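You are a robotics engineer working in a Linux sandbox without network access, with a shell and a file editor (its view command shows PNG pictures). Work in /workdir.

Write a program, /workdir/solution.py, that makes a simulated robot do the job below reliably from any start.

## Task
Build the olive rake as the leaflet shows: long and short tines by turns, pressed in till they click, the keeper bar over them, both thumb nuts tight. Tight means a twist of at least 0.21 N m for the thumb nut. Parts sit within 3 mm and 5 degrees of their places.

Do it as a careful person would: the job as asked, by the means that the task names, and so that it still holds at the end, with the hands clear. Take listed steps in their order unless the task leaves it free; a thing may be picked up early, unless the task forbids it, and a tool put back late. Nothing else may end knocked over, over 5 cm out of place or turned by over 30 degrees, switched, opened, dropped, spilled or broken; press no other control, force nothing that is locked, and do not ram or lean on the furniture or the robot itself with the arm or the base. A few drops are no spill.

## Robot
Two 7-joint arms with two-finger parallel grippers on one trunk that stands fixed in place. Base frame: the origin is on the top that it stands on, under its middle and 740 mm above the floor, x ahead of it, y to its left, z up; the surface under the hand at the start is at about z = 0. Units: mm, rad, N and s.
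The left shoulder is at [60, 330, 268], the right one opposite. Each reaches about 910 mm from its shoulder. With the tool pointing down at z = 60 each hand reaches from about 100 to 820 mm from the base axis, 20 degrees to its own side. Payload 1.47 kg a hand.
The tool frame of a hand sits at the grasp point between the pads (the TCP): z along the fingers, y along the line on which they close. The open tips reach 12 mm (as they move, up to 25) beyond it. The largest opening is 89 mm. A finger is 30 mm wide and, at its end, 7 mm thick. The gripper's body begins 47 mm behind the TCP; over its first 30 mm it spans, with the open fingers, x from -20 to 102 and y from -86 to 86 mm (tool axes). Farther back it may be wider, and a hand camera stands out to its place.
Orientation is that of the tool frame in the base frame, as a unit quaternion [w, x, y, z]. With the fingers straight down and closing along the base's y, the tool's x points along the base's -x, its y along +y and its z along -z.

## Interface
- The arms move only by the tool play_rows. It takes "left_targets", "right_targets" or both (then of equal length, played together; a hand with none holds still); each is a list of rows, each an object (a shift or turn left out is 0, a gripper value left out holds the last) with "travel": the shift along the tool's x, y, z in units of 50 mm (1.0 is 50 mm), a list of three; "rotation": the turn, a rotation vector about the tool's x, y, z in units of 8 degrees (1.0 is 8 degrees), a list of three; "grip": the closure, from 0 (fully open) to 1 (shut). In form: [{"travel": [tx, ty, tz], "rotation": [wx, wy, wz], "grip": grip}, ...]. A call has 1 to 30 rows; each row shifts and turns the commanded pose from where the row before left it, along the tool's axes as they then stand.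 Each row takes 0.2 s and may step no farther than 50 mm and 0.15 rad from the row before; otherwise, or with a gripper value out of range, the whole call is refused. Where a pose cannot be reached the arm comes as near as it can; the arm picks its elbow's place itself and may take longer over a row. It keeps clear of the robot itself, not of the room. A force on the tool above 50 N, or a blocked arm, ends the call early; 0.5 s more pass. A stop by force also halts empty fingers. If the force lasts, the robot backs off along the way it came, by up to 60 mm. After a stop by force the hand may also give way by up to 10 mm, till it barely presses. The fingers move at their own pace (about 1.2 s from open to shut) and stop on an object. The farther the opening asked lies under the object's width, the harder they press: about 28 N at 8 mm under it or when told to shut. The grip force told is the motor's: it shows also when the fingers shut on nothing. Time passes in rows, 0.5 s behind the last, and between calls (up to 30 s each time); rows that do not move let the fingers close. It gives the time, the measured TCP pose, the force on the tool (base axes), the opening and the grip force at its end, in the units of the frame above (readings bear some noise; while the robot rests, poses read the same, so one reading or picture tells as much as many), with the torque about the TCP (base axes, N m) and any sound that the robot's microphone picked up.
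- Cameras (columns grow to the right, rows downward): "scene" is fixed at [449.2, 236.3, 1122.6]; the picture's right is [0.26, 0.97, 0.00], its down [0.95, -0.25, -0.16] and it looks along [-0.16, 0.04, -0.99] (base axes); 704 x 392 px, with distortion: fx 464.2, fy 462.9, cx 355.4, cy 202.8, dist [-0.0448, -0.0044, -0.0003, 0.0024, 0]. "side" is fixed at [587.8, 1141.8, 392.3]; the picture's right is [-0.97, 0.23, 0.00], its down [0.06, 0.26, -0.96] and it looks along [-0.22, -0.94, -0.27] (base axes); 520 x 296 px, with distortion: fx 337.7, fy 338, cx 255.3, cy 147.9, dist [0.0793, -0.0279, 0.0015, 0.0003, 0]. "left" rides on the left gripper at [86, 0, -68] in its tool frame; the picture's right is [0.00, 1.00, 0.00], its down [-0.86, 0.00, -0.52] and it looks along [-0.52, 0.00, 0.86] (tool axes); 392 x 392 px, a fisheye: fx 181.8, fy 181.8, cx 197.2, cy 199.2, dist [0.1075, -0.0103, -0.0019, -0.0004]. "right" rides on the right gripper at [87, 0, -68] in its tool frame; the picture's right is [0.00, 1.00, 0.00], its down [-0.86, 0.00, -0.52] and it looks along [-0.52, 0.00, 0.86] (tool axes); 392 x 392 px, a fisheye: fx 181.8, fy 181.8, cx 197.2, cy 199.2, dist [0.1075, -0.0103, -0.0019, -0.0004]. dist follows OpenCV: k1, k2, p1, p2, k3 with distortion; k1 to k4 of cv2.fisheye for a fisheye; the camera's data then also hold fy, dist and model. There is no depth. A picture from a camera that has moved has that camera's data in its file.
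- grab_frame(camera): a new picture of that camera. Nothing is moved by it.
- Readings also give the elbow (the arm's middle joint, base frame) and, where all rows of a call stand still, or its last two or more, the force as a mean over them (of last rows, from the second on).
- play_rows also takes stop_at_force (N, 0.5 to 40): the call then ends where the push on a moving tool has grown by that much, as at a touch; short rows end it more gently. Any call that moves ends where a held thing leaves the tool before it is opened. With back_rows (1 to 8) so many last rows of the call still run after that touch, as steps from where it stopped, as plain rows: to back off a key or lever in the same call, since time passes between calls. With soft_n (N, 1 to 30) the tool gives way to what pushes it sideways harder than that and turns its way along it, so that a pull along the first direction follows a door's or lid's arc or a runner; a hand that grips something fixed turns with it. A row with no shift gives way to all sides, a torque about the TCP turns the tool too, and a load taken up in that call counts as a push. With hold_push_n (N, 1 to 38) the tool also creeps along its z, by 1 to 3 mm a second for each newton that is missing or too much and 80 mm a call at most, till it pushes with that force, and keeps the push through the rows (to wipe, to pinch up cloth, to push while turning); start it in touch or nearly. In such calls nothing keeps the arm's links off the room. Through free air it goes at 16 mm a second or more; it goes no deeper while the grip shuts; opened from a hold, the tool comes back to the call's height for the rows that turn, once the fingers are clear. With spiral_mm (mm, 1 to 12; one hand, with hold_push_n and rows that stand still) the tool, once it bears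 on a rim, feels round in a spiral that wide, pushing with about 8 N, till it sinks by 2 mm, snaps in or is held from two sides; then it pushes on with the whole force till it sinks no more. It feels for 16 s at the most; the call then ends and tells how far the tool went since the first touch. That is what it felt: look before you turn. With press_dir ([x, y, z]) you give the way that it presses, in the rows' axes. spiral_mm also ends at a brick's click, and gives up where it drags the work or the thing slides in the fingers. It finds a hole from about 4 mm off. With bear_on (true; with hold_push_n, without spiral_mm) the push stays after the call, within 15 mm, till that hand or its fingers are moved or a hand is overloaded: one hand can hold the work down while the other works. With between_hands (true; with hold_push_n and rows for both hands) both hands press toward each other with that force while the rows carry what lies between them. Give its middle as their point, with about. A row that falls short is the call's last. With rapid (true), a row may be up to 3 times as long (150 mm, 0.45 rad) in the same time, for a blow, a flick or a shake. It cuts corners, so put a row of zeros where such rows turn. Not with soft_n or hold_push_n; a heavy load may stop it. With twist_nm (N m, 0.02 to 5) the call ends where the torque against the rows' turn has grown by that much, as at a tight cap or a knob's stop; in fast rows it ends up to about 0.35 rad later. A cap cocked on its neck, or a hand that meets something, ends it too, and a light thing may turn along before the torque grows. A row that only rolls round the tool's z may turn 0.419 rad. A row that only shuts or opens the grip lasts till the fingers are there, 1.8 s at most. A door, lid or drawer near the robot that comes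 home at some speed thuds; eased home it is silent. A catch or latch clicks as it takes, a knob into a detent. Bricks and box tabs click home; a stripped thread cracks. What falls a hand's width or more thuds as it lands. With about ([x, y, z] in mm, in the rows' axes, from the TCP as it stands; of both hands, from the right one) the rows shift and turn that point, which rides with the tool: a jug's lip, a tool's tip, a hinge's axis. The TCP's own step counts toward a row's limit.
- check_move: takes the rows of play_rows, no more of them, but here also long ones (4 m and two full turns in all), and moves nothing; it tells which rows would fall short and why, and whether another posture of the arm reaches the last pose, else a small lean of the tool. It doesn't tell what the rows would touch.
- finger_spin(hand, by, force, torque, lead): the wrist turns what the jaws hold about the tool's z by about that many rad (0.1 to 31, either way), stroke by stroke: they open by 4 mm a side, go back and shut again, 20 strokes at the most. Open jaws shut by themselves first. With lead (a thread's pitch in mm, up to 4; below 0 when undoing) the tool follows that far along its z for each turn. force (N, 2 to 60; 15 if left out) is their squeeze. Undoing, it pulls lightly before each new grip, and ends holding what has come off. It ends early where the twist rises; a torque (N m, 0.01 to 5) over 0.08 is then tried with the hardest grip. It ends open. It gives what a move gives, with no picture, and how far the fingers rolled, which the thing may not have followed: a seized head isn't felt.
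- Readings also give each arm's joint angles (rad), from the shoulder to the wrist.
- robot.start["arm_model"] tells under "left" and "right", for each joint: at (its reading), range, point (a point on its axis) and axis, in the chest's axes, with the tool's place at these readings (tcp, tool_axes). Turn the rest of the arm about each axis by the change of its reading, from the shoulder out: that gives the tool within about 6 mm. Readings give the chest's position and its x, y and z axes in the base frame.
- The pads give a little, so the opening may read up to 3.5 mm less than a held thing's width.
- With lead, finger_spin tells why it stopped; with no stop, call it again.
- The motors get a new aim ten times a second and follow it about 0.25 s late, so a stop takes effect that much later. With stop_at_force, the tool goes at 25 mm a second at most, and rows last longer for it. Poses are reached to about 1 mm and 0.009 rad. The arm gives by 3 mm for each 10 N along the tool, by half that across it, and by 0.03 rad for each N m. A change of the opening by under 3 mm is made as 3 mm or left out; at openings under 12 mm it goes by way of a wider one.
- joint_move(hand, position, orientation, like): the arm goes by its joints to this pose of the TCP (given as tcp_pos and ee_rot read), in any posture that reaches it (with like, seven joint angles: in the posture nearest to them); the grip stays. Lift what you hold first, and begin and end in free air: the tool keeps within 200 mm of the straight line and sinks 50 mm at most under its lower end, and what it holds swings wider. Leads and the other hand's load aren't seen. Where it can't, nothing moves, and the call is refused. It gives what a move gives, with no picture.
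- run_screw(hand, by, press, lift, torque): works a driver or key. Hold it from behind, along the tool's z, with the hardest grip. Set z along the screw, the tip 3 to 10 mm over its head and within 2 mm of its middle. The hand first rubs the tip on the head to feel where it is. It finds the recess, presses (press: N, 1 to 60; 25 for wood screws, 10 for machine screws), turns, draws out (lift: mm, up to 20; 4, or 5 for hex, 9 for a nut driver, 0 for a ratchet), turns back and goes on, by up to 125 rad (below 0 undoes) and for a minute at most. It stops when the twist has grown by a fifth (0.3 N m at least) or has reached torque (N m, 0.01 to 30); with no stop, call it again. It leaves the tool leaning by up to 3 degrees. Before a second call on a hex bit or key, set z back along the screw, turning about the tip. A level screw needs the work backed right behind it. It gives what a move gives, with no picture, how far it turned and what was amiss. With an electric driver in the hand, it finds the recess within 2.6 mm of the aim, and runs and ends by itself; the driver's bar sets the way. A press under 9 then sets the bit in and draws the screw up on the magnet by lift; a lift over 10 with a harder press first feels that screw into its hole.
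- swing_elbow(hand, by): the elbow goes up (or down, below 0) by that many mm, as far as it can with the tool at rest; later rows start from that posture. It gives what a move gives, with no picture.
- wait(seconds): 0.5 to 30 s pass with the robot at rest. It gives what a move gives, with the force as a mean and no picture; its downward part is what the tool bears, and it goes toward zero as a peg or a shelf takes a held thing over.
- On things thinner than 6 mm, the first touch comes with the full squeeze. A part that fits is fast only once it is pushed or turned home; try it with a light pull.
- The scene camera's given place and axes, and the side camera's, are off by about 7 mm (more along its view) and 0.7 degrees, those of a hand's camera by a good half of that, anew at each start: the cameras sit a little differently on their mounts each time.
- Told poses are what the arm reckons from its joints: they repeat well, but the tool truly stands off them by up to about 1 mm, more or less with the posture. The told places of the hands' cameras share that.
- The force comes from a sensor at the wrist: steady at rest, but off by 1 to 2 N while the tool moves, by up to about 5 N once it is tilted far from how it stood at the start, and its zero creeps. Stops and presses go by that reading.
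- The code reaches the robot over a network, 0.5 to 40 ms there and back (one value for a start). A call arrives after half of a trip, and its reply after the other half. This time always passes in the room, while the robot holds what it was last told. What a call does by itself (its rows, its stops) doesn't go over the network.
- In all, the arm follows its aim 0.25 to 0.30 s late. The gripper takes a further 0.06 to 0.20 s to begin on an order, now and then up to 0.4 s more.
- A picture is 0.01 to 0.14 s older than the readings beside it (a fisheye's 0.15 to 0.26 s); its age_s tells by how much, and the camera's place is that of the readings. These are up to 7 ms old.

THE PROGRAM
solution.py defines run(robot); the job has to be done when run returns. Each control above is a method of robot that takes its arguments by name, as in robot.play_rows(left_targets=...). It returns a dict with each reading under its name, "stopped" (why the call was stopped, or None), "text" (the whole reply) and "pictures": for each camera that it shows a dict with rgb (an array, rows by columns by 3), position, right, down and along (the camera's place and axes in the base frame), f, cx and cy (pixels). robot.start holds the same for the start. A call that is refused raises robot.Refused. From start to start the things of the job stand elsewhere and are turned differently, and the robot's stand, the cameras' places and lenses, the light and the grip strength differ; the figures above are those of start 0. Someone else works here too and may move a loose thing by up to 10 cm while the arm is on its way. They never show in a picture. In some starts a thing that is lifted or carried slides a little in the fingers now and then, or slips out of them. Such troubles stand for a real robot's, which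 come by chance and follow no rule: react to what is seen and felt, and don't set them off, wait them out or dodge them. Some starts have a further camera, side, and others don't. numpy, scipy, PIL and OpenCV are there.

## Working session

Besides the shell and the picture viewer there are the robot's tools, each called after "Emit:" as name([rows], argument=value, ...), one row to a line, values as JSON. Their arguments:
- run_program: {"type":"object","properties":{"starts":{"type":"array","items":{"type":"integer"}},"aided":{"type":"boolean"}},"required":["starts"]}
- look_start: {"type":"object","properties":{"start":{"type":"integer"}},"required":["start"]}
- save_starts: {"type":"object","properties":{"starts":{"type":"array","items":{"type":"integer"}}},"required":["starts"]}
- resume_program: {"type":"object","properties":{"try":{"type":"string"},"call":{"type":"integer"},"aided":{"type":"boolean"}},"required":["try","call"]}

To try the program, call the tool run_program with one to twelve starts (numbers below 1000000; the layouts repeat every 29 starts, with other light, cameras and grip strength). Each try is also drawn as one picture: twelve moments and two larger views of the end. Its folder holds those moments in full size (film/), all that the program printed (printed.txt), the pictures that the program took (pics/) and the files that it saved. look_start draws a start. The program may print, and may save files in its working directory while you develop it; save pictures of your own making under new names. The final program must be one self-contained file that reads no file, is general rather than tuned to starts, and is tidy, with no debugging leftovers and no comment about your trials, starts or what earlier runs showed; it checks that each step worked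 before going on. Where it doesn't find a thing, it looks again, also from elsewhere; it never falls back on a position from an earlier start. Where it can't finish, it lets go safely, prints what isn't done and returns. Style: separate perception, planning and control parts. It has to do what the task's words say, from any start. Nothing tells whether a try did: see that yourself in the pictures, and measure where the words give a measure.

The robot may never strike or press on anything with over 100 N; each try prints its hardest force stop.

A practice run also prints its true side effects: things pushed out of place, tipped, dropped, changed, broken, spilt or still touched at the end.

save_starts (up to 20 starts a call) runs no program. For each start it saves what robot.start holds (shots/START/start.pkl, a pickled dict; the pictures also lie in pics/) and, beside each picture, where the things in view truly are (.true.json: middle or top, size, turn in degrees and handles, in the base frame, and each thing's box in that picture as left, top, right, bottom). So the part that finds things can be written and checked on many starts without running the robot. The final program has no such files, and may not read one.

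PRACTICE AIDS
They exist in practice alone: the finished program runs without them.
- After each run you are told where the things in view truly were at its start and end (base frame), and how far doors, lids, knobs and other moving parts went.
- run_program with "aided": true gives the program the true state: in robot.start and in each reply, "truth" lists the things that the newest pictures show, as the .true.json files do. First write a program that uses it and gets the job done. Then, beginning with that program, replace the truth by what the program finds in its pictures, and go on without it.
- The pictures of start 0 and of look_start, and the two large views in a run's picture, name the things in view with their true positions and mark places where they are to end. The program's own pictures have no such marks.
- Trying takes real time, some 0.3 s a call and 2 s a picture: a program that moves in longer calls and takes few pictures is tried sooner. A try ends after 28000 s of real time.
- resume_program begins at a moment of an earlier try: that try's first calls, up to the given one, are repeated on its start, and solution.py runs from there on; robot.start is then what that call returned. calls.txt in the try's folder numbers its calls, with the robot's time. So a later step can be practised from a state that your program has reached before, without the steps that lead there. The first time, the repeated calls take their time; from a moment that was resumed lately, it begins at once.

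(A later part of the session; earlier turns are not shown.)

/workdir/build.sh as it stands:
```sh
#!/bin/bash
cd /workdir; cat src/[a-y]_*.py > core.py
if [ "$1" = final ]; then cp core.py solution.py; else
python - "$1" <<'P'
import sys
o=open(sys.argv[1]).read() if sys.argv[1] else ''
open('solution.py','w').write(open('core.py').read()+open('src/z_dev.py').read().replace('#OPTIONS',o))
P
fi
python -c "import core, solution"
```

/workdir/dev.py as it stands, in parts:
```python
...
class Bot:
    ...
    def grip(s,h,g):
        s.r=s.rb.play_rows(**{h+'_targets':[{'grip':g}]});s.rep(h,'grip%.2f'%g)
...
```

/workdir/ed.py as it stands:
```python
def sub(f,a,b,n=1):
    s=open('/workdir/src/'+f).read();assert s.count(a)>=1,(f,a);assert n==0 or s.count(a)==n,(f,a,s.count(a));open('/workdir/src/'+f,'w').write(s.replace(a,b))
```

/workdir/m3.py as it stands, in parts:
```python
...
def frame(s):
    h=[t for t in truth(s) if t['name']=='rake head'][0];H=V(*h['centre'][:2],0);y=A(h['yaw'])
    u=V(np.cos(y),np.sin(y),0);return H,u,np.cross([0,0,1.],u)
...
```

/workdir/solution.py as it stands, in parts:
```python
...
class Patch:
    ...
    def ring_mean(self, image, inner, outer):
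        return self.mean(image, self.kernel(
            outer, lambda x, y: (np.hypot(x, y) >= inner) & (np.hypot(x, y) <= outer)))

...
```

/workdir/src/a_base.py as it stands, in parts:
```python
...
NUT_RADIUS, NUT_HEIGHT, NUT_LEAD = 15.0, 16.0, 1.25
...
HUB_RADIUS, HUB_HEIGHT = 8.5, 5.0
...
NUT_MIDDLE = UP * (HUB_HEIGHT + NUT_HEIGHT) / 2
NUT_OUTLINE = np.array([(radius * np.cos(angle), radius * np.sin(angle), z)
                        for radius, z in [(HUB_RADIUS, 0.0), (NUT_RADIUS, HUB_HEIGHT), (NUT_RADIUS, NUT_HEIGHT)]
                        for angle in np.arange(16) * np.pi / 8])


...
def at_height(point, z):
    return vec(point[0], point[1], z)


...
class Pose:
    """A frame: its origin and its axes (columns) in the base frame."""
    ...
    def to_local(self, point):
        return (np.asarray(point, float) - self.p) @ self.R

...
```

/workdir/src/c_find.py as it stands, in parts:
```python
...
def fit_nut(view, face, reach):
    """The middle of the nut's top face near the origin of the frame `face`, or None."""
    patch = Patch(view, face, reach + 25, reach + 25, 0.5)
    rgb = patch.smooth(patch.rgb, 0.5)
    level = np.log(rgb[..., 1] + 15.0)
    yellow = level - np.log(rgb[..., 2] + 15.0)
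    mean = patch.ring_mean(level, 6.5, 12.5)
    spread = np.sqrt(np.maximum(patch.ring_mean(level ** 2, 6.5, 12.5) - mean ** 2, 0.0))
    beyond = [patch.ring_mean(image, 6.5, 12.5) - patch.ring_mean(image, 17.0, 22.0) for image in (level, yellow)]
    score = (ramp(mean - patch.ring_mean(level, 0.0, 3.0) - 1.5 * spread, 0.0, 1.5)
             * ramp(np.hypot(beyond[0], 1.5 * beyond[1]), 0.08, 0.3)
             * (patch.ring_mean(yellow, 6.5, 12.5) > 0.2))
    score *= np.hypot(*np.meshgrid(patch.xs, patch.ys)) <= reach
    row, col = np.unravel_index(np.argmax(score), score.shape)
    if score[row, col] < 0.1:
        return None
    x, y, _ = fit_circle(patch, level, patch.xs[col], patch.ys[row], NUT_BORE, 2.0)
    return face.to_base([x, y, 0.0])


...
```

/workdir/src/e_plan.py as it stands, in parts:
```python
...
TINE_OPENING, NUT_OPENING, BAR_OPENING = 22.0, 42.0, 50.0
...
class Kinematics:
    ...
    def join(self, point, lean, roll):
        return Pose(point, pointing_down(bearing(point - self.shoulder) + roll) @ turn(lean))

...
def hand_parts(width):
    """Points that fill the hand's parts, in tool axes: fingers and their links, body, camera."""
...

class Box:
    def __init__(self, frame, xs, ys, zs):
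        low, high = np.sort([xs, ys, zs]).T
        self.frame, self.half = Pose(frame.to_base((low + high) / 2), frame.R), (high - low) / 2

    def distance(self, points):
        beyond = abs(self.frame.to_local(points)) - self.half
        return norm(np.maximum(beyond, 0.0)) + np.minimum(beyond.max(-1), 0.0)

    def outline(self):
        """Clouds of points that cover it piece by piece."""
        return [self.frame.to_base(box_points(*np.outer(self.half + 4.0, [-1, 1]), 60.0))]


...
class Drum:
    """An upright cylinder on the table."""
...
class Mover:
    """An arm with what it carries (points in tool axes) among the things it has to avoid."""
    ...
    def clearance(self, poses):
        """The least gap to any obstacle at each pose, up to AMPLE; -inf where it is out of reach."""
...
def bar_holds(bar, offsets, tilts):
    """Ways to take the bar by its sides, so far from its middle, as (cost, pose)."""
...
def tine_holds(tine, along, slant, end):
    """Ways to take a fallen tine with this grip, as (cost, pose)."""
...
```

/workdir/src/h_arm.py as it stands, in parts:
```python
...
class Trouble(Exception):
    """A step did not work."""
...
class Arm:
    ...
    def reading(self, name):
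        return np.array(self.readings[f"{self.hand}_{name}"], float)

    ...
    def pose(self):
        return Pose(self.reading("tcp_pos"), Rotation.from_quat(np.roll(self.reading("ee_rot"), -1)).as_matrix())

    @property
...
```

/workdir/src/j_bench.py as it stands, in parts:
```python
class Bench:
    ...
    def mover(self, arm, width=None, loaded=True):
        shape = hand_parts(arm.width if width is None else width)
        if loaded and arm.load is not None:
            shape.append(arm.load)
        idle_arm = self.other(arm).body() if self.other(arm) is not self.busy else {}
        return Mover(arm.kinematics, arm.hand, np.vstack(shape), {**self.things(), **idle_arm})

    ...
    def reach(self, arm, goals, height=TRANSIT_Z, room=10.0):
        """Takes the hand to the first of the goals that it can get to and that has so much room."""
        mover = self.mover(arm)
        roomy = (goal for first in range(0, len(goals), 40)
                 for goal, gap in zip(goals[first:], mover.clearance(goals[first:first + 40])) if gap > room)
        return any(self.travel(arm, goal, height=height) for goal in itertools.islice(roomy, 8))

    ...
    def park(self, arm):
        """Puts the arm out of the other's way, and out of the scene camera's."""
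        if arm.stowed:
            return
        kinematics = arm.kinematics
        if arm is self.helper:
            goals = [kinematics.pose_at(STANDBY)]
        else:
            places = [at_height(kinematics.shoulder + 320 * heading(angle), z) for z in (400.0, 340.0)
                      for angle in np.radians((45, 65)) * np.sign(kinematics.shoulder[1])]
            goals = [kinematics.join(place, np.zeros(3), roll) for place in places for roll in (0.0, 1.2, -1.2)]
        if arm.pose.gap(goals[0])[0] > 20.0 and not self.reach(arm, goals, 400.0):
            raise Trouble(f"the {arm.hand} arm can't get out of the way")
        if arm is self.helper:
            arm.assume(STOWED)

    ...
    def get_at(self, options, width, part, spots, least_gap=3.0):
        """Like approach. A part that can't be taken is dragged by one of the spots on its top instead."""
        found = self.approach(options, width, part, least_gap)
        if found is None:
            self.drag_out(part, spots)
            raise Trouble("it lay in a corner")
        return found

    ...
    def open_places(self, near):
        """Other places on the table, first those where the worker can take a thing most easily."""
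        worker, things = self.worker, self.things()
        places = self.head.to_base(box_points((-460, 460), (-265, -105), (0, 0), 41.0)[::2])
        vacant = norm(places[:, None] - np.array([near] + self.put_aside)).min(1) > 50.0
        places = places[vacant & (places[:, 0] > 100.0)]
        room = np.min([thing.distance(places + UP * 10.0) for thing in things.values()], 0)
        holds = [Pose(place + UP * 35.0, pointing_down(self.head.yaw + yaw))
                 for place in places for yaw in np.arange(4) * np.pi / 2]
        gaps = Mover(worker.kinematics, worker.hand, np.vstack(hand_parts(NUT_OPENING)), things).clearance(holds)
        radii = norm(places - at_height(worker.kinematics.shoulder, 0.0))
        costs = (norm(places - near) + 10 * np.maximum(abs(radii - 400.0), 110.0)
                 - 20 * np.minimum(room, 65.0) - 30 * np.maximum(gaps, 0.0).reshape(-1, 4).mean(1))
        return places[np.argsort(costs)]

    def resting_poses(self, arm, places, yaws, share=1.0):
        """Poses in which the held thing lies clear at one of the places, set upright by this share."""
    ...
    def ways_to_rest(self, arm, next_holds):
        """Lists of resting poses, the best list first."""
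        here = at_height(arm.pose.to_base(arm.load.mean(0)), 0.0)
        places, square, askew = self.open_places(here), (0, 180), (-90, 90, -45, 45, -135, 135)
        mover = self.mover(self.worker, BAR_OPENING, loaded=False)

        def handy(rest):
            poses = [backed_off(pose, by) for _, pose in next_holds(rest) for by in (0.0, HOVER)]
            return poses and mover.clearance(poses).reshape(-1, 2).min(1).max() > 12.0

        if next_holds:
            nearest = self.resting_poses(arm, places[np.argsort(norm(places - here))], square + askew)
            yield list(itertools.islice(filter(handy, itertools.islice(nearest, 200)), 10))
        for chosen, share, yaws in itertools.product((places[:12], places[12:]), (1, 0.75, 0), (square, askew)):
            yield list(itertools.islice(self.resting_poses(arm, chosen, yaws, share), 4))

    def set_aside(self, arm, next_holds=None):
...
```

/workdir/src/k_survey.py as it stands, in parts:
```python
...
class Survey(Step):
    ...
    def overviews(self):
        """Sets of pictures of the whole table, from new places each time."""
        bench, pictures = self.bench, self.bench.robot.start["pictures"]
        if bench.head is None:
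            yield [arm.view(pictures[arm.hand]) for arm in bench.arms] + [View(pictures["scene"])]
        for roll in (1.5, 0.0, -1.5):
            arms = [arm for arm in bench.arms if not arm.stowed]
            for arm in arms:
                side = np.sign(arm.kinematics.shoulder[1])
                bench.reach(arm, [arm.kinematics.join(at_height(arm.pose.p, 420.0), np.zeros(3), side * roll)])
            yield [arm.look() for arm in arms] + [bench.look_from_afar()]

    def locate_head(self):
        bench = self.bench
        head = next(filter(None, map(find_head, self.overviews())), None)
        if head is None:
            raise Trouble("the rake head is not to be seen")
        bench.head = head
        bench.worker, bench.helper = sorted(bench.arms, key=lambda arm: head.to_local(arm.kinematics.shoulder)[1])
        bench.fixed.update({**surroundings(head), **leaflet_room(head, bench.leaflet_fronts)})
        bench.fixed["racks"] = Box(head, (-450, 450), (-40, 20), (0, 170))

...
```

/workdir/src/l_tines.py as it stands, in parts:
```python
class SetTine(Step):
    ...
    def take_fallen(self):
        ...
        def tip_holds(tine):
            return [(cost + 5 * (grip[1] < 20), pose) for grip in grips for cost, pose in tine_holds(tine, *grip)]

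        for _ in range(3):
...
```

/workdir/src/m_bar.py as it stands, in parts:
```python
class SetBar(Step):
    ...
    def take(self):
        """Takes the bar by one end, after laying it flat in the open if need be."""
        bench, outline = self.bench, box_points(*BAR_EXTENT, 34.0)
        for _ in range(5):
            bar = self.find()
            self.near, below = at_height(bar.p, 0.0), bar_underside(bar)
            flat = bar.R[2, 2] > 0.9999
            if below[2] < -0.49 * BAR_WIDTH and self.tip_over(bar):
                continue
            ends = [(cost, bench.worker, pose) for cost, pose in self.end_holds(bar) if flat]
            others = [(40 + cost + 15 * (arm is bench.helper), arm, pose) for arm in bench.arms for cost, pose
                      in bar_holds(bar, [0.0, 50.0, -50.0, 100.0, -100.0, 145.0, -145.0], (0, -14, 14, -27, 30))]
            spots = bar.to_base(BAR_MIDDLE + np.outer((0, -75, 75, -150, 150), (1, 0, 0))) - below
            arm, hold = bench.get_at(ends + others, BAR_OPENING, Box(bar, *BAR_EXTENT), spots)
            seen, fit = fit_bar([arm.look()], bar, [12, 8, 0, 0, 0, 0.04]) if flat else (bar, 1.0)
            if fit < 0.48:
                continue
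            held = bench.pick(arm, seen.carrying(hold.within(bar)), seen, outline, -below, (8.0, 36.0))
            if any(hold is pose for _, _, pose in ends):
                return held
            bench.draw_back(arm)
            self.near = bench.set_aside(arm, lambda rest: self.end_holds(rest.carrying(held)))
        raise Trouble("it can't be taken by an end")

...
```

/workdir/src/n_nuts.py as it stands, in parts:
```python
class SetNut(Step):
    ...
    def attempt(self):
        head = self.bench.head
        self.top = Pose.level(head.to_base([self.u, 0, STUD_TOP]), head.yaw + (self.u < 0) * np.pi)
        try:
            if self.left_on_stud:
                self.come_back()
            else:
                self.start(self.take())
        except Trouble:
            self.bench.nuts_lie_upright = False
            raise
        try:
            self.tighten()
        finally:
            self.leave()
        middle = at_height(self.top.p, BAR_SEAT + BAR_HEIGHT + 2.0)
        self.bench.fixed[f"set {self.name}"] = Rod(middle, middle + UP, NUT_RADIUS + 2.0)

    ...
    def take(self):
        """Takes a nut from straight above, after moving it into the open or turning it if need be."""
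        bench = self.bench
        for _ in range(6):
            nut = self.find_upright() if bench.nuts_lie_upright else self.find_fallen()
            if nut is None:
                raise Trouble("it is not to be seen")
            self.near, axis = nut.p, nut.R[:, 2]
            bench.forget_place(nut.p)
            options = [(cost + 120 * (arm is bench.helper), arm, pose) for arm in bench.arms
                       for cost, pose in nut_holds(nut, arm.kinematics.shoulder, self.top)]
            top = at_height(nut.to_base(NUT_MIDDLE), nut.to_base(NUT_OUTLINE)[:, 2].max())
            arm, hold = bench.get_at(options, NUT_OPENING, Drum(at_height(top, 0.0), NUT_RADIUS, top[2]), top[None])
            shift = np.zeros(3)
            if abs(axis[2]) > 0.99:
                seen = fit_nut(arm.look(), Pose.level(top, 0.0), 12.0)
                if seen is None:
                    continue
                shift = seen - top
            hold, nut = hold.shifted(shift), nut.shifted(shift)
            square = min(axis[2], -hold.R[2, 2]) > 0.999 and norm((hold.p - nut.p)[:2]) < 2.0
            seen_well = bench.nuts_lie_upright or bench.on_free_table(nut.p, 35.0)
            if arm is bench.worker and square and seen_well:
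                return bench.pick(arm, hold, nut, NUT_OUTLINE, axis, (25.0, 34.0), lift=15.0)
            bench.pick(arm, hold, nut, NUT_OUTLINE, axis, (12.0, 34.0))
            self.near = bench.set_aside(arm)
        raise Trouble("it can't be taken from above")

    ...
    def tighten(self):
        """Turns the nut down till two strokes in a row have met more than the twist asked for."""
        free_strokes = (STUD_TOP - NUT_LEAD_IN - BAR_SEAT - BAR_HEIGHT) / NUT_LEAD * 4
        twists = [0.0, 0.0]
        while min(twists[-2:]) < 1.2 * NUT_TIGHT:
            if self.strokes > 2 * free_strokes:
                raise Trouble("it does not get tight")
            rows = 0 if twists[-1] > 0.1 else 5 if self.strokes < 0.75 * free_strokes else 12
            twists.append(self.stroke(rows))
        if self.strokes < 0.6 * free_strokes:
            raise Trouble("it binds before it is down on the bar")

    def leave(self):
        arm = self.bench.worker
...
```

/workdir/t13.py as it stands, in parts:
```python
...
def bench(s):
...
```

```bash
cd /workdir && cat > /tmp/e.py <<'E'
from ed import *
sub('a_base.py','''NUT_OUTLINE = np.array([(radius * np.cos(angle), radius * np.sin(angle), z)
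                        for radius, z in [(HUB_RADIUS, 0.0), (NUT_RADIUS, HUB_HEIGHT), (NUT_RADIUS, NUT_HEIGHT)]
                        for angle in np.arange(16) * np.pi / 8])
''','''NUT_RIMS = (HUB_RADIUS, 0.0), (NUT_RADIUS, HUB_HEIGHT), (NUT_RADIUS, NUT_HEIGHT)
NUT_OUTLINE = np.array([(radius * np.cos(angle), radius * np.sin(angle), z)
                        for radius, z in NUT_RIMS for angle in np.arange(16) * np.pi / 8])
''')
sub('c_find.py','''    beyond = [patch.ring_mean(image, 6.5, 12.5) - patch.ring_mean(image, 17.0, 22.0) for image in (level, yellow)]
''','''    beyond = [patch.ring_mean(image, 6.5, 12.5) - patch.ring_mean(image, 17.0, 22.0)
              for image in (level, yellow)]
''')
sub('h_arm.py','''        return Pose(self.reading("tcp_pos"), Rotation.from_quat(np.roll(self.reading("ee_rot"), -1)).as_matrix())
''','''        orientation = Rotation.from_quat(np.roll(self.reading("ee_rot"), -1))
        return Pose(self.reading("tcp_pos"), orientation.as_matrix())
''')
sub('j_bench.py','''            goals = [kinematics.join(place, np.zeros(3), roll) for place in places for roll in (0.0, 1.2, -1.2)]
''','''            goals = [kinematics.join(place, np.zeros(3), roll)
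                     for place in places for roll in (0.0, 1.2, -1.2)]
''')
sub('j_bench.py','''        gaps = Mover(worker.kinematics, worker.hand, np.vstack(hand_parts(NUT_OPENING)), things).clearance(holds)
''','''        mover = Mover(worker.kinematics, worker.hand, np.vstack(hand_parts(NUT_OPENING)), things)
        gaps = mover.clearance(holds)
''')
sub('j_bench.py','''        for chosen, share, yaws in itertools.product((places[:12], places[12:]), (1, 0.75, 0), (square, askew)):
            yield list(itertools.islice(self.resting_poses(arm, chosen, yaws, share), 4))
''','''        for chosen in (places[:12], places[12:]):
            for share, yaws in itertools.product((1.0, 0.75, 0.0), (square, askew)):
                yield list(itertools.islice(self.resting_poses(arm, chosen, yaws, share), 4))
''')
sub('k_survey.py','''                side = np.sign(arm.kinematics.shoulder[1])
                bench.reach(arm, [arm.kinematics.join(at_height(arm.pose.p, 420.0), np.zeros(3), side * roll)])
''','''                place, side = at_height(arm.pose.p, 420.0), np.sign(arm.kinematics.shoulder[1])
                bench.reach(arm, [arm.kinematics.join(place, np.zeros(3), side * roll)])
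''')
sub('k_survey.py','''        bench.worker, bench.helper = sorted(bench.arms, key=lambda arm: head.to_local(arm.kinematics.shoulder)[1])
''','''        bench.worker, bench.helper = sorted(bench.arms,
                                            key=lambda arm: head.to_local(arm.kinematics.shoulder)[1])
''')
sub('l_tines.py','''            return [(cost + 5 * (grip[1] < 20), pose) for grip in grips for cost, pose in tine_holds(tine, *grip)]
''','''            return [(cost + 5 * (slant < 20), pose) for along, slant, end in grips
                    for cost, pose in tine_holds(tine, along, slant, end)]
''')
sub('m_bar.py','''            others = [(40 + cost + 15 * (arm is bench.helper), arm, pose) for arm in bench.arms for cost, pose
                      in bar_holds(bar, [0.0, 50.0, -50.0, 100.0, -100.0, 145.0, -145.0], (0, -14, 14, -27, 30))]
''','''            holds = bar_holds(bar, (0, 50, -50, 100, -100, 145, -145), (0, -14, 14, -27, 30))
            others = [(40 + cost + 15 * (arm is bench.helper), arm, pose)
                      for arm in bench.arms for cost, pose in holds]
''')
sub('n_nuts.py','''            arm, hold = bench.get_at(options, NUT_OPENING, Drum(at_height(top, 0.0), NUT_RADIUS, top[2]), top[None])
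''','''            drum = Drum(at_height(top, 0.0), NUT_RADIUS, top[2])
            arm, hold = bench.get_at(options, NUT_OPENING, drum, top[None])
''')
sub('n_nuts.py','''            raise Trouble("it binds before it is down on the bar")
''','''            raise Trouble("it binds before it is down on the bar")
        return min(twists[-2:])
''')
sub('n_nuts.py','''            self.tighten()
''','''            print(f"{self.name}: tight at {self.tighten():.2f} N m")
''')
sub('n_nuts.py','''"""Turns the nut down till two strokes in a row have met more than the twist asked for."""''','''"""Turns the nut down till two strokes in a row meet more than the twist asked for. Gives it."""''')
sub('e_plan.py','''class Box:
''','''class Box:
    """A block, given by its extent along the axes of a frame."""

''')
E
python /tmp/e.py; grep -n "class Rod" -A3 src/e_plan.py; ./build.sh final; awk 'length>110{print FILENAME":"FNR": "length}' src/[a-y]_*.py; OMP_NUM_THREADS=1 python mock.py late 3 8 | cut -c1-200; grep -n -i -E "trial|start [0-9]|debug|earlier|pickle|open\(.*['\"]" solution.py | grep -v "trials" | head; cp -r src keep/src_031
```

```text
208:class Rod:
209-    def __init__(self, start, end, radius):
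210-        self.start, self.span, self.radius = np.array(start, float), np.subtract(end, start), radius
211-
3 80 | 62 76['tight at 0.30 N m'] 150/s35/cpu9['w[-140. -185.]']['tight at 0.30 N m', 'WRIST q6 0.1 q5 2.1 over {4}']
8 85 | 97['w[ -20. -105.]'] 65['tight at 0.30 N m'] 59['tight at 0.30 N m']
```

```bash
cd /workdir && cat > /tmp/e.py <<'E'
from ed import *
sub('e_plan.py','''class Rod:
''','''class Rod:
    """A cylinder with round ends."""

''')
E
python /tmp/e.py; ./build.sh final; cmp solution.py core.py && wc -l solution.py && tail -22 solution.py; cp -r src/. keep/src_031/; cp solution.py keep/solution_031.py
```

```text
2456 solution.py
        arm.move(Pose(at_height(arm.aim.p, TRANSIT_Z), arm.aim.R))


def run(robot):
    bench = Bench(robot)
    stages = [[Survey(bench)],
              [SetTine(bench, LONG, number) for number in range(len(LONG.sockets))],
              [SetTine(bench, SHORT, number) for number in range(len(SHORT.sockets))],
              [SetBar(bench)],
              [SetNut(bench, number) for number in range(len(STUDS))]]
    for stage in stages:
        # A step that fails gets a second turn after the others, when there is more room.
        for step in 2 * stage:
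            if step in stage and step.carry_out():
                stage.remove(step)
        if stage:
            break
    if bench.busy is not None:
        with contextlib.suppress(*bench.mishaps):
            bench.park(bench.busy)
    undone = [step.name for stage in stages for step in stage]
    print("Not done: " + ", ".join(undone) if undone else "The rake is built.")
```

Emit:
run_program(starts=[101,102,103,104,105,106,107,108,109,110,111,112], aided=false)

```text
start 101: the program ran to its end; ended at 1032 s after 674 calls; force stops 0; side effects: none; picture: runs/031_start101/film.png
truly, at the start (base frame, mm): keeper bar middle [413.0, 529.0, 6.0], turned 0.0 degrees; long tine middle [661.0, 478.0, 89.0], turned -135.0 degrees; long tine middle [637.0, 454.0, 89.0], turned -135.0 degrees; long tine middle [613.0, 429.0, 89.0], turned -135.0 degrees; long tine middle [589.0, 405.0, 89.0], turned -135.0 degrees; long tine middle [565.0, 381.0, 89.0], turned -135.0 degrees; long tine middle [541.0, 357.0, 89.0], turned -135.0 degrees; short tine middle [204.0, 20.0, 69.0], turned -135.0 degrees; short tine middle [180.0, -4.0, 69.0], turned -135.0 degrees; short tine middle [156.0, -28.0, 69.0], turned -135.0 degrees; short tine middle [132.0, -52.0, 69.0], turned -135.0 degrees; short tine middle [108.0, -76.0, 69.0], turned -135.0 degrees; thumb nut middle [93.0, 109.0, 8.0], turned -27.0 degrees; thumb nut middle [50.0, 69.0, 8.0], turned 153.0 degrees; rake head middle [382.0, 184.0, 88.0], turned -135.0 degrees; leaflet middle [648.0, 93.0, 133.0], turned -130.0 degrees
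truly, at the end (base frame, mm): keeper bar middle [381.0, 182.0, 136.0], turned -135.0 degrees; long tine middle [459.0, 261.0, 177.0], turned -136.0 degrees; long tine middle [428.0, 230.0, 177.0], turned -135.0 degrees; long tine middle [397.0, 199.0, 177.0], turned -135.0 degrees; long tine middle [366.0, 168.0, 177.0], turned -135.0 degrees; long tine middle [335.0, 137.0, 177.0], turned -135.0 degrees; long tine middle [304.0, 106.0, 177.0], turned -135.0 degrees; short tine middle [444.0, 246.0, 157.0], turned -136.0 degrees; short tine middle [413.0, 215.0, 157.0], turned -136.0 degrees; short tine middle [381.0, 183.0, 157.0], turned -135.0 degrees; short tine middle [350.0, 152.0, 157.0], turned -135.0 degrees; short tine middle [319.0, 121.0, 157.0], turned -135.0 degrees; thumb nut middle [489.0, 291.0, 150.0], turned -34.0 degrees; thumb nut middle [274.0, 76.0, 150.0], turned -80.0 degrees
thumb nut 1: tight at 0.35 N m
thumb nut 2: tight at 0.38 N m
The rake is built.

start 102: the program ran to its end; ended at 1049 s after 679 calls; force stops 0; side effects: none; picture: runs/031_start102/film.png
truly, at the start (base frame, mm): keeper bar middle [394.0, 529.0, 6.0], turned 75.0 degrees; long tine middle [661.0, 478.0, 89.0], turned -135.0 degrees; long tine middle [637.0, 454.0, 89.0], turned -135.0 degrees; long tine middle [613.0, 429.0, 89.0], turned -135.0 degrees; long tine middle [589.0, 405.0, 89.0], turned -135.0 degrees; long tine middle [565.0, 381.0, 89.0], turned -135.0 degrees; long tine middle [541.0, 357.0, 89.0], turned -135.0 degrees; short tine middle [204.0, 20.0, 69.0], turned -135.0 degrees; short tine middle [180.0, -4.0, 69.0], turned -135.0 degrees; short tine middle [156.0, -28.0, 69.0], turned -135.0 degrees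; short tine middle [132.0, -52.0, 69.0], turned -135.0 degrees; short tine middle [108.0, -76.0, 69.0], turned -135.0 degrees; thumb nut middle [204.0, 226.0, 8.0], turned 105.0 degrees; thumb nut middle [124.0, 136.0, 8.0], turned -25.0 degrees; rake head middle [382.0, 184.0, 88.0], turned -135.0 degrees; leaflet middle [577.0, -33.0, 133.0], turned -132.0 degrees
truly, at the end (base frame, mm): keeper bar middle [383.0, 185.0, 136.0], turned -135.0 degrees; long tine middle [460.0, 262.0, 177.0], turned -135.0 degrees; long tine middle [429.0, 231.0, 177.0], turned -135.0 degrees; long tine middle [398.0, 200.0, 177.0], turned -135.0 degrees; long tine middle [367.0, 169.0, 177.0], turned -135.0 degrees; long tine middle [336.0, 138.0, 177.0], turned -135.0 degrees; long tine middle [304.0, 107.0, 177.0], turned -136.0 degrees; short tine middle [445.0, 246.0, 157.0], turned -135.0 degrees; short tine middle [413.0, 215.0, 157.0], turned -135.0 degrees; short tine middle [382.0, 184.0, 157.0], turned -135.0 degrees; short tine middle [351.0, 153.0, 157.0], turned -135.0 degrees; short tine middle [320.0, 122.0, 157.0], turned -135.0 degrees; thumb nut middle [490.0, 292.0, 150.0], turned 110.0 degrees; thumb nut middle [275.0, 77.0, 150.0], turned -48.0 degrees; leaflet middle [577.0, -33.0, 133.0], turned -132.0 degrees
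thumb nut 1: tight at 0.35 N m
thumb nut 2: tight at 0.36 N m
The rake is built.

start 103: the program ran to its end; ended at 1045 s after 699 calls; force stops 0; side effects: none; picture: runs/031_start103/film.png
truly, at the start (base frame, mm): keeper bar middle [304.0, 441.0, 6.0], turned 78.0 degrees; long tine middle [661.0, 477.0, 89.0], turned -135.0 degrees; long tine middle [637.0, 453.0, 89.0], turned -135.0 degrees; long tine middle [613.0, 429.0, 89.0], turned -135.0 degrees; long tine middle [589.0, 405.0, 89.0], turned -135.0 degrees; long tine middle [565.0, 381.0, 89.0], turned -135.0 degrees; long tine middle [541.0, 357.0, 89.0], turned -135.0 degrees; short tine middle [204.0, 20.0, 69.0], turned -135.0 degrees; short tine middle [180.0, -4.0, 69.0], turned -135.0 degrees; short tine middle [156.0, -28.0, 69.0], turned -135.0 degrees; short tine middle [132.0, -52.0, 69.0], turned -135.0 degrees; short tine middle [107.0, -76.0, 69.0], turned -135.0 degrees; thumb nut middle [102.0, 17.0, 8.0], turned 68.0 degrees; thumb nut middle [63.0, 123.0, 8.0], turned -43.0 degrees; leaflet middle [554.0, -28.0, 133.0], turned -150.0 degrees; rake head middle [382.0, 184.0, 88.0], turned -135.0 degrees
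truly, at the end (base frame, mm): keeper bar middle [381.0, 182.0, 136.0], turned -135.0 degrees; long tine middle [460.0, 261.0, 177.0], turned -136.0 degrees; long tine middle [428.0, 230.0, 177.0], turned -135.0 degrees; long tine middle [397.0, 199.0, 177.0], turned -135.0 degrees; long tine middle [366.0, 168.0, 177.0], turned -135.0 degrees; long tine middle [335.0, 137.0, 177.0], turned -135.0 degrees; long tine middle [303.0, 106.0, 177.0], turned -135.0 degrees; short tine middle [444.0, 245.0, 157.0], turned -135.0 degrees; short tine middle [413.0, 214.0, 157.0], turned -135.0 degrees; short tine middle [381.0, 183.0, 157.0], turned -135.0 degrees; short tine middle [350.0, 152.0, 157.0], turned -135.0 degrees; short tine middle [319.0, 121.0, 157.0], turned -135.0 degrees; thumb nut middle [274.0, 76.0, 150.0], turned 100.0 degrees; thumb nut middle [489.0, 291.0, 150.0], turned 16.0 degrees; leaflet middle [554.0, -28.0, 133.0], turned -150.0 degrees
keeper bar: it slipped out of the fingers
thumb nut 1: tight at 0.35 N m
thumb nut 2: tight at 0.41 N m
The rake is built.

start 104: the program ran to its end; ended at 1671 s after 1056 calls; force stops 0; side effects: none; picture: runs/031_start104/film.png
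truly, at the start (base frame, mm): keeper bar middle [393.0, 504.0, 6.0], turned 25.0 degrees; long tine middle [661.0, 478.0, 89.0], turned -135.0 degrees; long tine middle [637.0, 454.0, 89.0], turned -135.0 degrees; long tine middle [613.0, 429.0, 89.0], turned -135.0 degrees; long tine middle [589.0, 405.0, 89.0], turned -135.0 degrees; long tine middle [565.0, 381.0, 89.0], turned -135.0 degrees; long tine middle [541.0, 357.0, 89.0], turned -135.0 degrees; short tine middle [204.0, 20.0, 69.0], turned -135.0 degrees; short tine middle [180.0, -4.0, 69.0], turned -135.0 degrees; short tine middle [156.0, -28.0, 69.0], turned -135.0 degrees; short tine middle [132.0, -52.0, 69.0], turned -135.0 degrees; short tine middle [108.0, -76.0, 69.0], turned -135.0 degrees; thumb nut middle [199.0, 129.0, 8.0], turned 80.0 degrees; thumb nut middle [84.0, 17.0, 8.0], turned -123.0 degrees; rake head middle [382.0, 184.0, 88.0], turned -135.0 degrees; leaflet middle [622.0, 99.0, 133.0], turned -148.0 degrees
truly, at the end (base frame, mm): keeper bar middle [380.0, 183.0, 136.0], turned -135.0 degrees; long tine middle [460.0, 261.0, 177.0], turned -136.0 degrees; long tine middle [428.0, 230.0, 177.0], turned -136.0 degrees; long tine middle [397.0, 199.0, 177.0], turned -135.0 degrees; long tine middle [366.0, 168.0, 177.0], turned -127.0 degrees; long tine middle [335.0, 137.0, 177.0], turned -144.0 degrees; long tine middle [304.0, 106.0, 177.0], turned -135.0 degrees; short tine middle [444.0, 246.0, 157.0], turned -135.0 degrees; short tine middle [413.0, 215.0, 157.0], turned -135.0 degrees; short tine middle [382.0, 184.0, 157.0], turned -135.0 degrees; short tine middle [350.0, 153.0, 157.0], turned -135.0 degrees; short tine middle [319.0, 122.0, 157.0], turned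 -135.0 degrees; thumb nut middle [489.0, 291.0, 150.0], turned 56.0 degrees; thumb nut middle [274.0, 77.0, 150.0], turned 10.0 degrees
thumb nut 1: tight at 0.35 N m
thumb nut 2: the left arm met something on its way
thumb nut 2: it is not to be seen
thumb nut 2: it slipped out of the fingers
thumb nut 2: it slipped out of the fingers
thumb nut 2: tight at 0.41 N m
The rake is built.

start 105: the program ran to its end; ended at 1043 s after 662 calls; force stops 0; side effects: none; picture: runs/031_start105/film.png
truly, at the start (base frame, mm): keeper bar middle [402.0, 430.0, 6.0], turned -126.0 degrees; long tine middle [661.0, 478.0, 89.0], turned -135.0 degrees; long tine middle [637.0, 454.0, 89.0], turned -135.0 degrees; long tine middle [613.0, 429.0, 89.0], turned -135.0 degrees; long tine middle [589.0, 405.0, 89.0], turned -135.0 degrees; long tine middle [565.0, 381.0, 89.0], turned -135.0 degrees; long tine middle [541.0, 357.0, 89.0], turned -135.0 degrees; short tine middle [204.0, 20.0, 69.0], turned -135.0 degrees; short tine middle [180.0, -4.0, 69.0], turned -135.0 degrees; short tine middle [156.0, -28.0, 69.0], turned -135.0 degrees; short tine middle [132.0, -52.0, 69.0], turned -135.0 degrees; short tine middle [108.0, -76.0, 69.0], turned -135.0 degrees; thumb nut middle [82.0, 235.0, 8.0], turned -157.0 degrees; thumb nut middle [69.0, 114.0, 8.0], turned 12.0 degrees; leaflet middle [500.0, 18.0, 133.0], turned -139.0 degrees; rake head middle [382.0, 184.0, 88.0], turned -135.0 degrees
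truly, at the end (base frame, mm): keeper bar middle [380.0, 183.0, 136.0], turned 45.0 degrees; long tine middle [460.0, 261.0, 177.0], turned -136.0 degrees; long tine middle [428.0, 230.0, 177.0], turned -136.0 degrees; long tine middle [397.0, 199.0, 177.0], turned -136.0 degrees; long tine middle [366.0, 168.0, 177.0], turned -136.0 degrees; long tine middle [335.0, 137.0, 177.0], turned -135.0 degrees; long tine middle [304.0, 106.0, 177.0], turned -135.0 degrees; short tine middle [444.0, 246.0, 157.0], turned -135.0 degrees; short tine middle [413.0, 215.0, 157.0], turned -135.0 degrees; short tine middle [382.0, 184.0, 157.0], turned -135.0 degrees; short tine middle [350.0, 153.0, 157.0], turned -136.0 degrees; short tine middle [319.0, 122.0, 157.0], turned -135.0 degrees; thumb nut middle [489.0, 291.0, 150.0], turned -62.0 degrees; thumb nut middle [274.0, 77.0, 150.0], turned -22.0 degrees; leaflet middle [500.0, 18.0, 133.0], turned -139.0 degrees
thumb nut 1: tight at 0.40 N m
thumb nut 2: tight at 0.47 N m
The rake is built.

start 106: the program ran to its end; ended at 1012 s after 674 calls; force stops 0; side effects: none; picture: runs/031_start106/film.png
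truly, at the start (base frame, mm): keeper bar middle [385.0, 482.0, 6.0], turned -174.0 degrees; long tine middle [661.0, 478.0, 89.0], turned -135.0 degrees; long tine middle [637.0, 454.0, 89.0], turned -135.0 degrees; long tine middle [613.0, 429.0, 89.0], turned -135.0 degrees; long tine middle [589.0, 405.0, 89.0], turned -135.0 degrees; long tine middle [565.0, 381.0, 89.0], turned -135.0 degrees; long tine middle [541.0, 357.0, 89.0], turned -135.0 degrees; short tine middle [204.0, 20.0, 69.0], turned -135.0 degrees; short tine middle [180.0, -4.0, 69.0], turned -135.0 degrees; short tine middle [156.0, -28.0, 69.0], turned -135.0 degrees; short tine middle [132.0, -52.0, 69.0], turned -135.0 degrees; short tine middle [108.0, -76.0, 69.0], turned -135.0 degrees; thumb nut middle [272.0, 209.0, 8.0], turned -9.0 degrees; thumb nut middle [69.0, 60.0, 8.0], turned -40.0 degrees; rake head middle [382.0, 184.0, 88.0], turned -135.0 degrees; leaflet middle [614.0, 63.0, 133.0], turned -123.0 degrees
truly, at the end (base frame, mm): keeper bar middle [383.0, 184.0, 136.0], turned -135.0 degrees; long tine middle [460.0, 262.0, 177.0], turned -137.0 degrees; long tine middle [429.0, 231.0, 177.0], turned -136.0 degrees; long tine middle [398.0, 200.0, 177.0], turned -135.0 degrees; long tine middle [366.0, 169.0, 177.0], turned -135.0 degrees; long tine middle [335.0, 138.0, 177.0], turned -135.0 degrees; long tine middle [304.0, 107.0, 177.0], turned -135.0 degrees; short tine middle [444.0, 246.0, 157.0], turned -135.0 degrees; short tine middle [413.0, 215.0, 157.0], turned -136.0 degrees; short tine middle [382.0, 184.0, 157.0], turned -136.0 degrees; short tine middle [351.0, 153.0, 157.0], turned -135.0 degrees; short tine middle [320.0, 122.0, 157.0], turned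 -135.0 degrees; thumb nut middle [490.0, 291.0, 150.0], turned -80.0 degrees; thumb nut middle [274.0, 77.0, 150.0], turned 87.0 degrees; leaflet middle [614.0, 63.0, 133.0], turned -123.0 degrees
thumb nut 1: tight at 0.36 N m
thumb nut 2: tight at 0.33 N m
The rake is built.

start 107: the program ran to its end; ended at 1831 s after 1108 calls; force stops 0; side effects: none; picture: runs/031_start107/film.png
truly, at the start (base frame, mm): keeper bar middle [458.0, 491.0, 6.0], turned 19.0 degrees; long tine middle [661.0, 478.0, 89.0], turned -135.0 degrees; long tine middle [637.0, 454.0, 89.0], turned -135.0 degrees; long tine middle [613.0, 429.0, 89.0], turned -135.0 degrees; long tine middle [589.0, 405.0, 89.0], turned -135.0 degrees; long tine middle [565.0, 381.0, 89.0], turned -135.0 degrees; long tine middle [541.0, 357.0, 89.0], turned -135.0 degrees; short tine middle [204.0, 20.0, 69.0], turned -135.0 degrees; short tine middle [180.0, -4.0, 69.0], turned -135.0 degrees; short tine middle [156.0, -28.0, 69.0], turned -135.0 degrees; short tine middle [132.0, -52.0, 69.0], turned -135.0 degrees; short tine middle [108.0, -76.0, 69.0], turned -135.0 degrees; thumb nut middle [214.0, 181.0, 8.0], turned -167.0 degrees; thumb nut middle [88.0, 54.0, 8.0], turned -10.0 degrees; rake head middle [382.0, 184.0, 88.0], turned -135.0 degrees; leaflet middle [624.0, 7.0, 133.0], turned -133.0 degrees
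truly, at the end (base frame, mm): keeper bar middle [382.0, 184.0, 136.0], turned 45.0 degrees; long tine middle [459.0, 261.0, 177.0], turned -136.0 degrees; long tine middle [428.0, 230.0, 177.0], turned -135.0 degrees; long tine middle [397.0, 199.0, 177.0], turned -144.0 degrees; long tine middle [366.0, 168.0, 177.0], turned -94.0 degrees; long tine middle [334.0, 137.0, 177.0], turned -135.0 degrees; long tine middle [303.0, 106.0, 177.0], turned -140.0 degrees; short tine middle [444.0, 246.0, 157.0], turned -145.0 degrees; short tine middle [413.0, 215.0, 157.0], turned -135.0 degrees; short tine middle [381.0, 184.0, 157.0], turned -136.0 degrees; short tine middle [350.0, 153.0, 157.0], turned -144.0 degrees; short tine middle [319.0, 122.0, 157.0], turned -135.0 degrees; thumb nut middle [489.0, 291.0, 150.0], turned -98.0 degrees; thumb nut middle [273.0, 76.0, 150.0], turned -80.0 degrees; leaflet middle [624.0, 7.0, 133.0], turned -133.0 degrees
long tine 3: it slipped out of the fingers
long tine 3: it slipped out of the fingers
thumb nut 1: it slipped out of the fingers
thumb nut 1: it slipped out of the fingers
thumb nut 1: tight at 0.40 N m
thumb nut 2: tight at 0.36 N m
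The rake is built.

start 108: the program ran to its end; ended at 1340 s after 805 calls; force stops 0; side effects: none; picture: runs/031_start108/film.png
truly, at the start (base frame, mm): keeper bar middle [449.0, 446.0, 6.0], turned 29.0 degrees; long tine middle [661.0, 478.0, 89.0], turned -135.0 degrees; long tine middle [637.0, 454.0, 89.0], turned -135.0 degrees; long tine middle [613.0, 429.0, 89.0], turned -135.0 degrees; long tine middle [589.0, 405.0, 89.0], turned -135.0 degrees; long tine middle [565.0, 381.0, 89.0], turned -135.0 degrees; long tine middle [541.0, 357.0, 89.0], turned -135.0 degrees; short tine middle [204.0, 20.0, 69.0], turned -135.0 degrees; short tine middle [180.0, -4.0, 69.0], turned -135.0 degrees; short tine middle [156.0, -28.0, 69.0], turned -135.0 degrees; short tine middle [132.0, -52.0, 69.0], turned -135.0 degrees; short tine middle [108.0, -76.0, 69.0], turned -135.0 degrees; thumb nut middle [237.0, 151.0, 8.0], turned 149.0 degrees; thumb nut middle [198.0, -65.0, 8.0], turned -129.0 degrees; rake head middle [382.0, 184.0, 88.0], turned -135.0 degrees; leaflet middle [584.0, 52.0, 133.0], turned -118.0 degrees
truly, at the end (base frame, mm): keeper bar middle [381.0, 183.0, 136.0], turned -135.0 degrees; long tine middle [460.0, 261.0, 177.0], turned -125.0 degrees; long tine middle [428.0, 230.0, 177.0], turned -135.0 degrees; long tine middle [397.0, 199.0, 177.0], turned -136.0 degrees; long tine middle [366.0, 168.0, 177.0], turned -136.0 degrees; long tine middle [335.0, 137.0, 177.0], turned -135.0 degrees; long tine middle [304.0, 106.0, 177.0], turned -134.0 degrees; short tine middle [444.0, 246.0, 157.0], turned -135.0 degrees; short tine middle [413.0, 215.0, 157.0], turned -135.0 degrees; short tine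 middle [382.0, 184.0, 157.0], turned -135.0 degrees; short tine middle [350.0, 153.0, 157.0], turned -135.0 degrees; short tine middle [319.0, 122.0, 157.0], turned -135.0 degrees; thumb nut middle [489.0, 291.0, 150.0], turned -124.0 degrees; thumb nut middle [274.0, 77.0, 150.0], turned -116.0 degrees; leaflet middle [584.0, 52.0, 133.0], turned -118.0 degrees
thumb nut 1: it slipped out of the fingers
thumb nut 1: tight at 0.33 N m
thumb nut 2: tight at 0.36 N m
The rake is built.

start 109: the program ran to its end; ended at 1050 s after 651 calls; force stops 0; side effects: none; picture: runs/031_start109/film.png
truly, at the start (base frame, mm): keeper bar middle [22.0, -140.0, 6.0], turned 132.0 degrees; long tine middle [88.0, 95.0, 89.0], turned -45.0 degrees; long tine middle [112.0, 71.0, 89.0], turned -45.0 degrees; long tine middle [136.0, 47.0, 89.0], turned -45.0 degrees; long tine middle [161.0, 23.0, 89.0], turned -45.0 degrees; long tine middle [185.0, -1.0, 89.0], turned -45.0 degrees; long tine middle [209.0, -25.0, 89.0], turned -45.0 degrees; short tine middle [546.0, -362.0, 69.0], turned -45.0 degrees; short tine middle [570.0, -386.0, 69.0], turned -45.0 degrees; short tine middle [594.0, -410.0, 69.0], turned -45.0 degrees; short tine middle [618.0, -434.0, 69.0], turned -45.0 degrees; short tine middle [642.0, -458.0, 69.0], turned -45.0 degrees; thumb nut middle [435.0, -523.0, 8.0], turned 141.0 degrees; thumb nut middle [532.0, -449.0, 8.0], turned 111.0 degrees; rake head middle [382.0, -184.0, 88.0], turned -45.0 degrees; leaflet middle [558.0, -14.0, 133.0], turned -27.0 degrees
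truly, at the end (base frame, mm): keeper bar middle [381.0, -182.0, 136.0], turned -45.0 degrees; long tine middle [304.0, -105.0, 177.0], turned -46.0 degrees; long tine middle [335.0, -137.0, 177.0], turned -45.0 degrees; long tine middle [366.0, -168.0, 177.0], turned -45.0 degrees; long tine middle [397.0, -199.0, 177.0], turned -44.0 degrees; long tine middle [428.0, -230.0, 177.0], turned -44.0 degrees; long tine middle [460.0, -261.0, 177.0], turned -44.0 degrees; short tine middle [320.0, -121.0, 157.0], turned -45.0 degrees; short tine middle [351.0, -152.0, 157.0], turned -45.0 degrees; short tine middle [382.0, -183.0, 157.0], turned -45.0 degrees; short tine middle [413.0, -214.0, 157.0], turned -44.0 degrees; short tine middle [444.0, -245.0, 157.0], turned -44.0 degrees; thumb nut middle [489.0, -291.0, 150.0], turned 154.0 degrees; thumb nut middle [274.0, -76.0, 150.0], turned 173.0 degrees; leaflet middle [558.0, -14.0, 133.0], turned -27.0 degrees
thumb nut 1: tight at 0.35 N m
thumb nut 2: tight at 0.34 N m
The rake is built.

start 110: the program ran to its end; ended at 931 s after 592 calls; force stops 0; side effects: none; picture: runs/031_start110/film.png
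truly, at the start (base frame, mm): keeper bar middle [156.0, -210.0, 6.0], turned 138.0 degrees; long tine middle [88.0, 95.0, 89.0], turned -45.0 degrees; long tine middle [112.0, 71.0, 89.0], turned -45.0 degrees; long tine middle [136.0, 47.0, 89.0], turned -45.0 degrees; long tine middle [161.0, 23.0, 89.0], turned -45.0 degrees; long tine middle [185.0, -1.0, 89.0], turned -45.0 degrees; long tine middle [209.0, -25.0, 89.0], turned -45.0 degrees; short tine middle [546.0, -362.0, 69.0], turned -45.0 degrees; short tine middle [570.0, -386.0, 69.0], turned -45.0 degrees; short tine middle [594.0, -410.0, 69.0], turned -45.0 degrees; short tine middle [618.0, -434.0, 69.0], turned -45.0 degrees; short tine middle [642.0, -458.0, 69.0], turned -45.0 degrees; thumb nut middle [400.0, -385.0, 8.0], turned 75.0 degrees; thumb nut middle [401.0, -545.0, 8.0], turned 34.0 degrees; rake head middle [382.0, -184.0, 88.0], turned -45.0 degrees; leaflet middle [625.0, -85.0, 133.0], turned -32.0 degrees
truly, at the end (base frame, mm): keeper bar middle [382.0, -185.0, 136.0], turned 135.0 degrees; long tine middle [304.0, -106.0, 177.0], turned -44.0 degrees; long tine middle [335.0, -137.0, 177.0], turned -45.0 degrees; long tine middle [366.0, -168.0, 177.0], turned -45.0 degrees; long tine middle [397.0, -199.0, 177.0], turned -46.0 degrees; long tine middle [428.0, -231.0, 177.0], turned -45.0 degrees; long tine middle [459.0, -262.0, 177.0], turned -45.0 degrees; short tine middle [320.0, -121.0, 157.0], turned -45.0 degrees; short tine middle [351.0, -153.0, 157.0], turned -45.0 degrees; short tine middle [382.0, -184.0, 157.0], turned -45.0 degrees; short tine middle [413.0, -215.0, 157.0], turned -45.0 degrees; short tine middle [444.0, -246.0, 157.0], turned -45.0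 degrees; thumb nut middle [275.0, -76.0, 150.0], turned 101.0 degrees; thumb nut middle [489.0, -292.0, 150.0], turned 52.0 degrees
thumb nut 1: tight at 0.41 N m
thumb nut 2: tight at 0.44 N m
The rake is built.

start 111: the program ran to its end; ended at 1039 s after 680 calls; force stops 0; side effects: none; picture: runs/031_start111/film.png
truly, at the start (base frame, mm): keeper bar middle [365.0, 476.0, 6.0], turned 61.0 degrees; long tine middle [661.0, 477.0, 89.0], turned -135.0 degrees; long tine middle [637.0, 453.0, 89.0], turned -135.0 degrees; long tine middle [613.0, 429.0, 89.0], turned -135.0 degrees; long tine middle [589.0, 405.0, 89.0], turned -135.0 degrees; long tine middle [565.0, 381.0, 89.0], turned -135.0 degrees; long tine middle [541.0, 357.0, 89.0], turned -135.0 degrees; short tine middle [204.0, 20.0, 69.0], turned -135.0 degrees; short tine middle [180.0, -4.0, 69.0], turned -135.0 degrees; short tine middle [156.0, -28.0, 69.0], turned -135.0 degrees; short tine middle [132.0, -52.0, 69.0], turned -135.0 degrees; short tine middle [107.0, -76.0, 69.0], turned -135.0 degrees; thumb nut middle [235.0, 209.0, 8.0], turned 135.0 degrees; thumb nut middle [81.0, 37.0, 8.0], turned -99.0 degrees; rake head middle [382.0, 184.0, 88.0], turned -135.0 degrees; leaflet middle [600.0, 91.0, 133.0], turned -128.0 degrees
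truly, at the end (base frame, mm): keeper bar middle [384.0, 185.0, 136.0], turned 45.0 degrees; long tine middle [460.0, 262.0, 177.0], turned -135.0 degrees; long tine middle [429.0, 231.0, 177.0], turned -135.0 degrees; long tine middle [398.0, 200.0, 177.0], turned -135.0 degrees; long tine middle [367.0, 169.0, 177.0], turned -135.0 degrees; long tine middle [336.0, 137.0, 177.0], turned -135.0 degrees; long tine middle [305.0, 106.0, 177.0], turned -136.0 degrees; short tine middle [445.0, 246.0, 157.0], turned -135.0 degrees; short tine middle [414.0, 215.0, 157.0], turned -135.0 degrees; short tine middle [382.0, 184.0, 157.0], turned -135.0 degrees; short tine middle [351.0, 153.0, 157.0], turned -135.0 degrees; short tine middle [320.0, 122.0, 157.0], turned -136.0 degrees; thumb nut middle [490.0, 291.0, 150.0], turned 132.0 degrees; thumb nut middle [275.0, 77.0, 150.0], turned 10.0 degrees; leaflet middle [600.0, 91.0, 133.0], turned -128.0 degrees
thumb nut 1: tight at 0.38 N m
thumb nut 2: tight at 0.41 N m
The rake is built.

start 112: the program ran to its end; ended at 1072 s after 665 calls; force stops 0; side effects: none; picture: runs/031_start112/film.png
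truly, at the start (base frame, mm): keeper bar middle [402.0, 420.0, 6.0], turned 60.0 degrees; long tine middle [661.0, 478.0, 89.0], turned -135.0 degrees; long tine middle [637.0, 454.0, 89.0], turned -135.0 degrees; long tine middle [613.0, 429.0, 89.0], turned -135.0 degrees; long tine middle [589.0, 405.0, 89.0], turned -135.0 degrees; long tine middle [565.0, 381.0, 89.0], turned -135.0 degrees; long tine middle [541.0, 357.0, 89.0], turned -135.0 degrees; short tine middle [204.0, 20.0, 69.0], turned -135.0 degrees; short tine middle [180.0, -4.0, 69.0], turned -135.0 degrees; short tine middle [156.0, -28.0, 69.0], turned -135.0 degrees; short tine middle [132.0, -52.0, 69.0], turned -135.0 degrees; short tine middle [108.0, -76.0, 69.0], turned -135.0 degrees; thumb nut middle [159.0, 123.0, 8.0], turned -87.0 degrees; thumb nut middle [-17.0, 192.0, 8.0], turned -166.0 degrees; rake head middle [382.0, 184.0, 88.0], turned -135.0 degrees; leaflet middle [586.0, 47.0, 133.0], turned -128.0 degrees
truly, at the end (base frame, mm): keeper bar middle [380.0, 183.0, 136.0], turned -135.0 degrees; long tine middle [459.0, 261.0, 177.0], turned -136.0 degrees; long tine middle [428.0, 230.0, 177.0], turned -135.0 degrees; long tine middle [397.0, 199.0, 177.0], turned -136.0 degrees; long tine middle [366.0, 168.0, 177.0], turned -135.0 degrees; long tine middle [334.0, 137.0, 177.0], turned -135.0 degrees; long tine middle [303.0, 106.0, 177.0], turned -135.0 degrees; short tine middle [444.0, 246.0, 157.0], turned -135.0 degrees; short tine middle [413.0, 215.0, 157.0], turned -135.0 degrees; short tine middle [381.0, 184.0, 157.0], turned -135.0 degrees; short tine middle [350.0, 153.0, 157.0], turned -136.0 degrees; short tine middle [319.0, 122.0, 157.0], turned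 -135.0 degrees; thumb nut middle [489.0, 291.0, 150.0], turned -83.0 degrees; thumb nut middle [273.0, 76.0, 150.0], turned -4.0 degrees; leaflet middle [586.0, 47.0, 133.0], turned -128.0 degrees
thumb nut 1: tight at 0.40 N m
thumb nut 2: tight at 0.33 N m
The rake is built.
```

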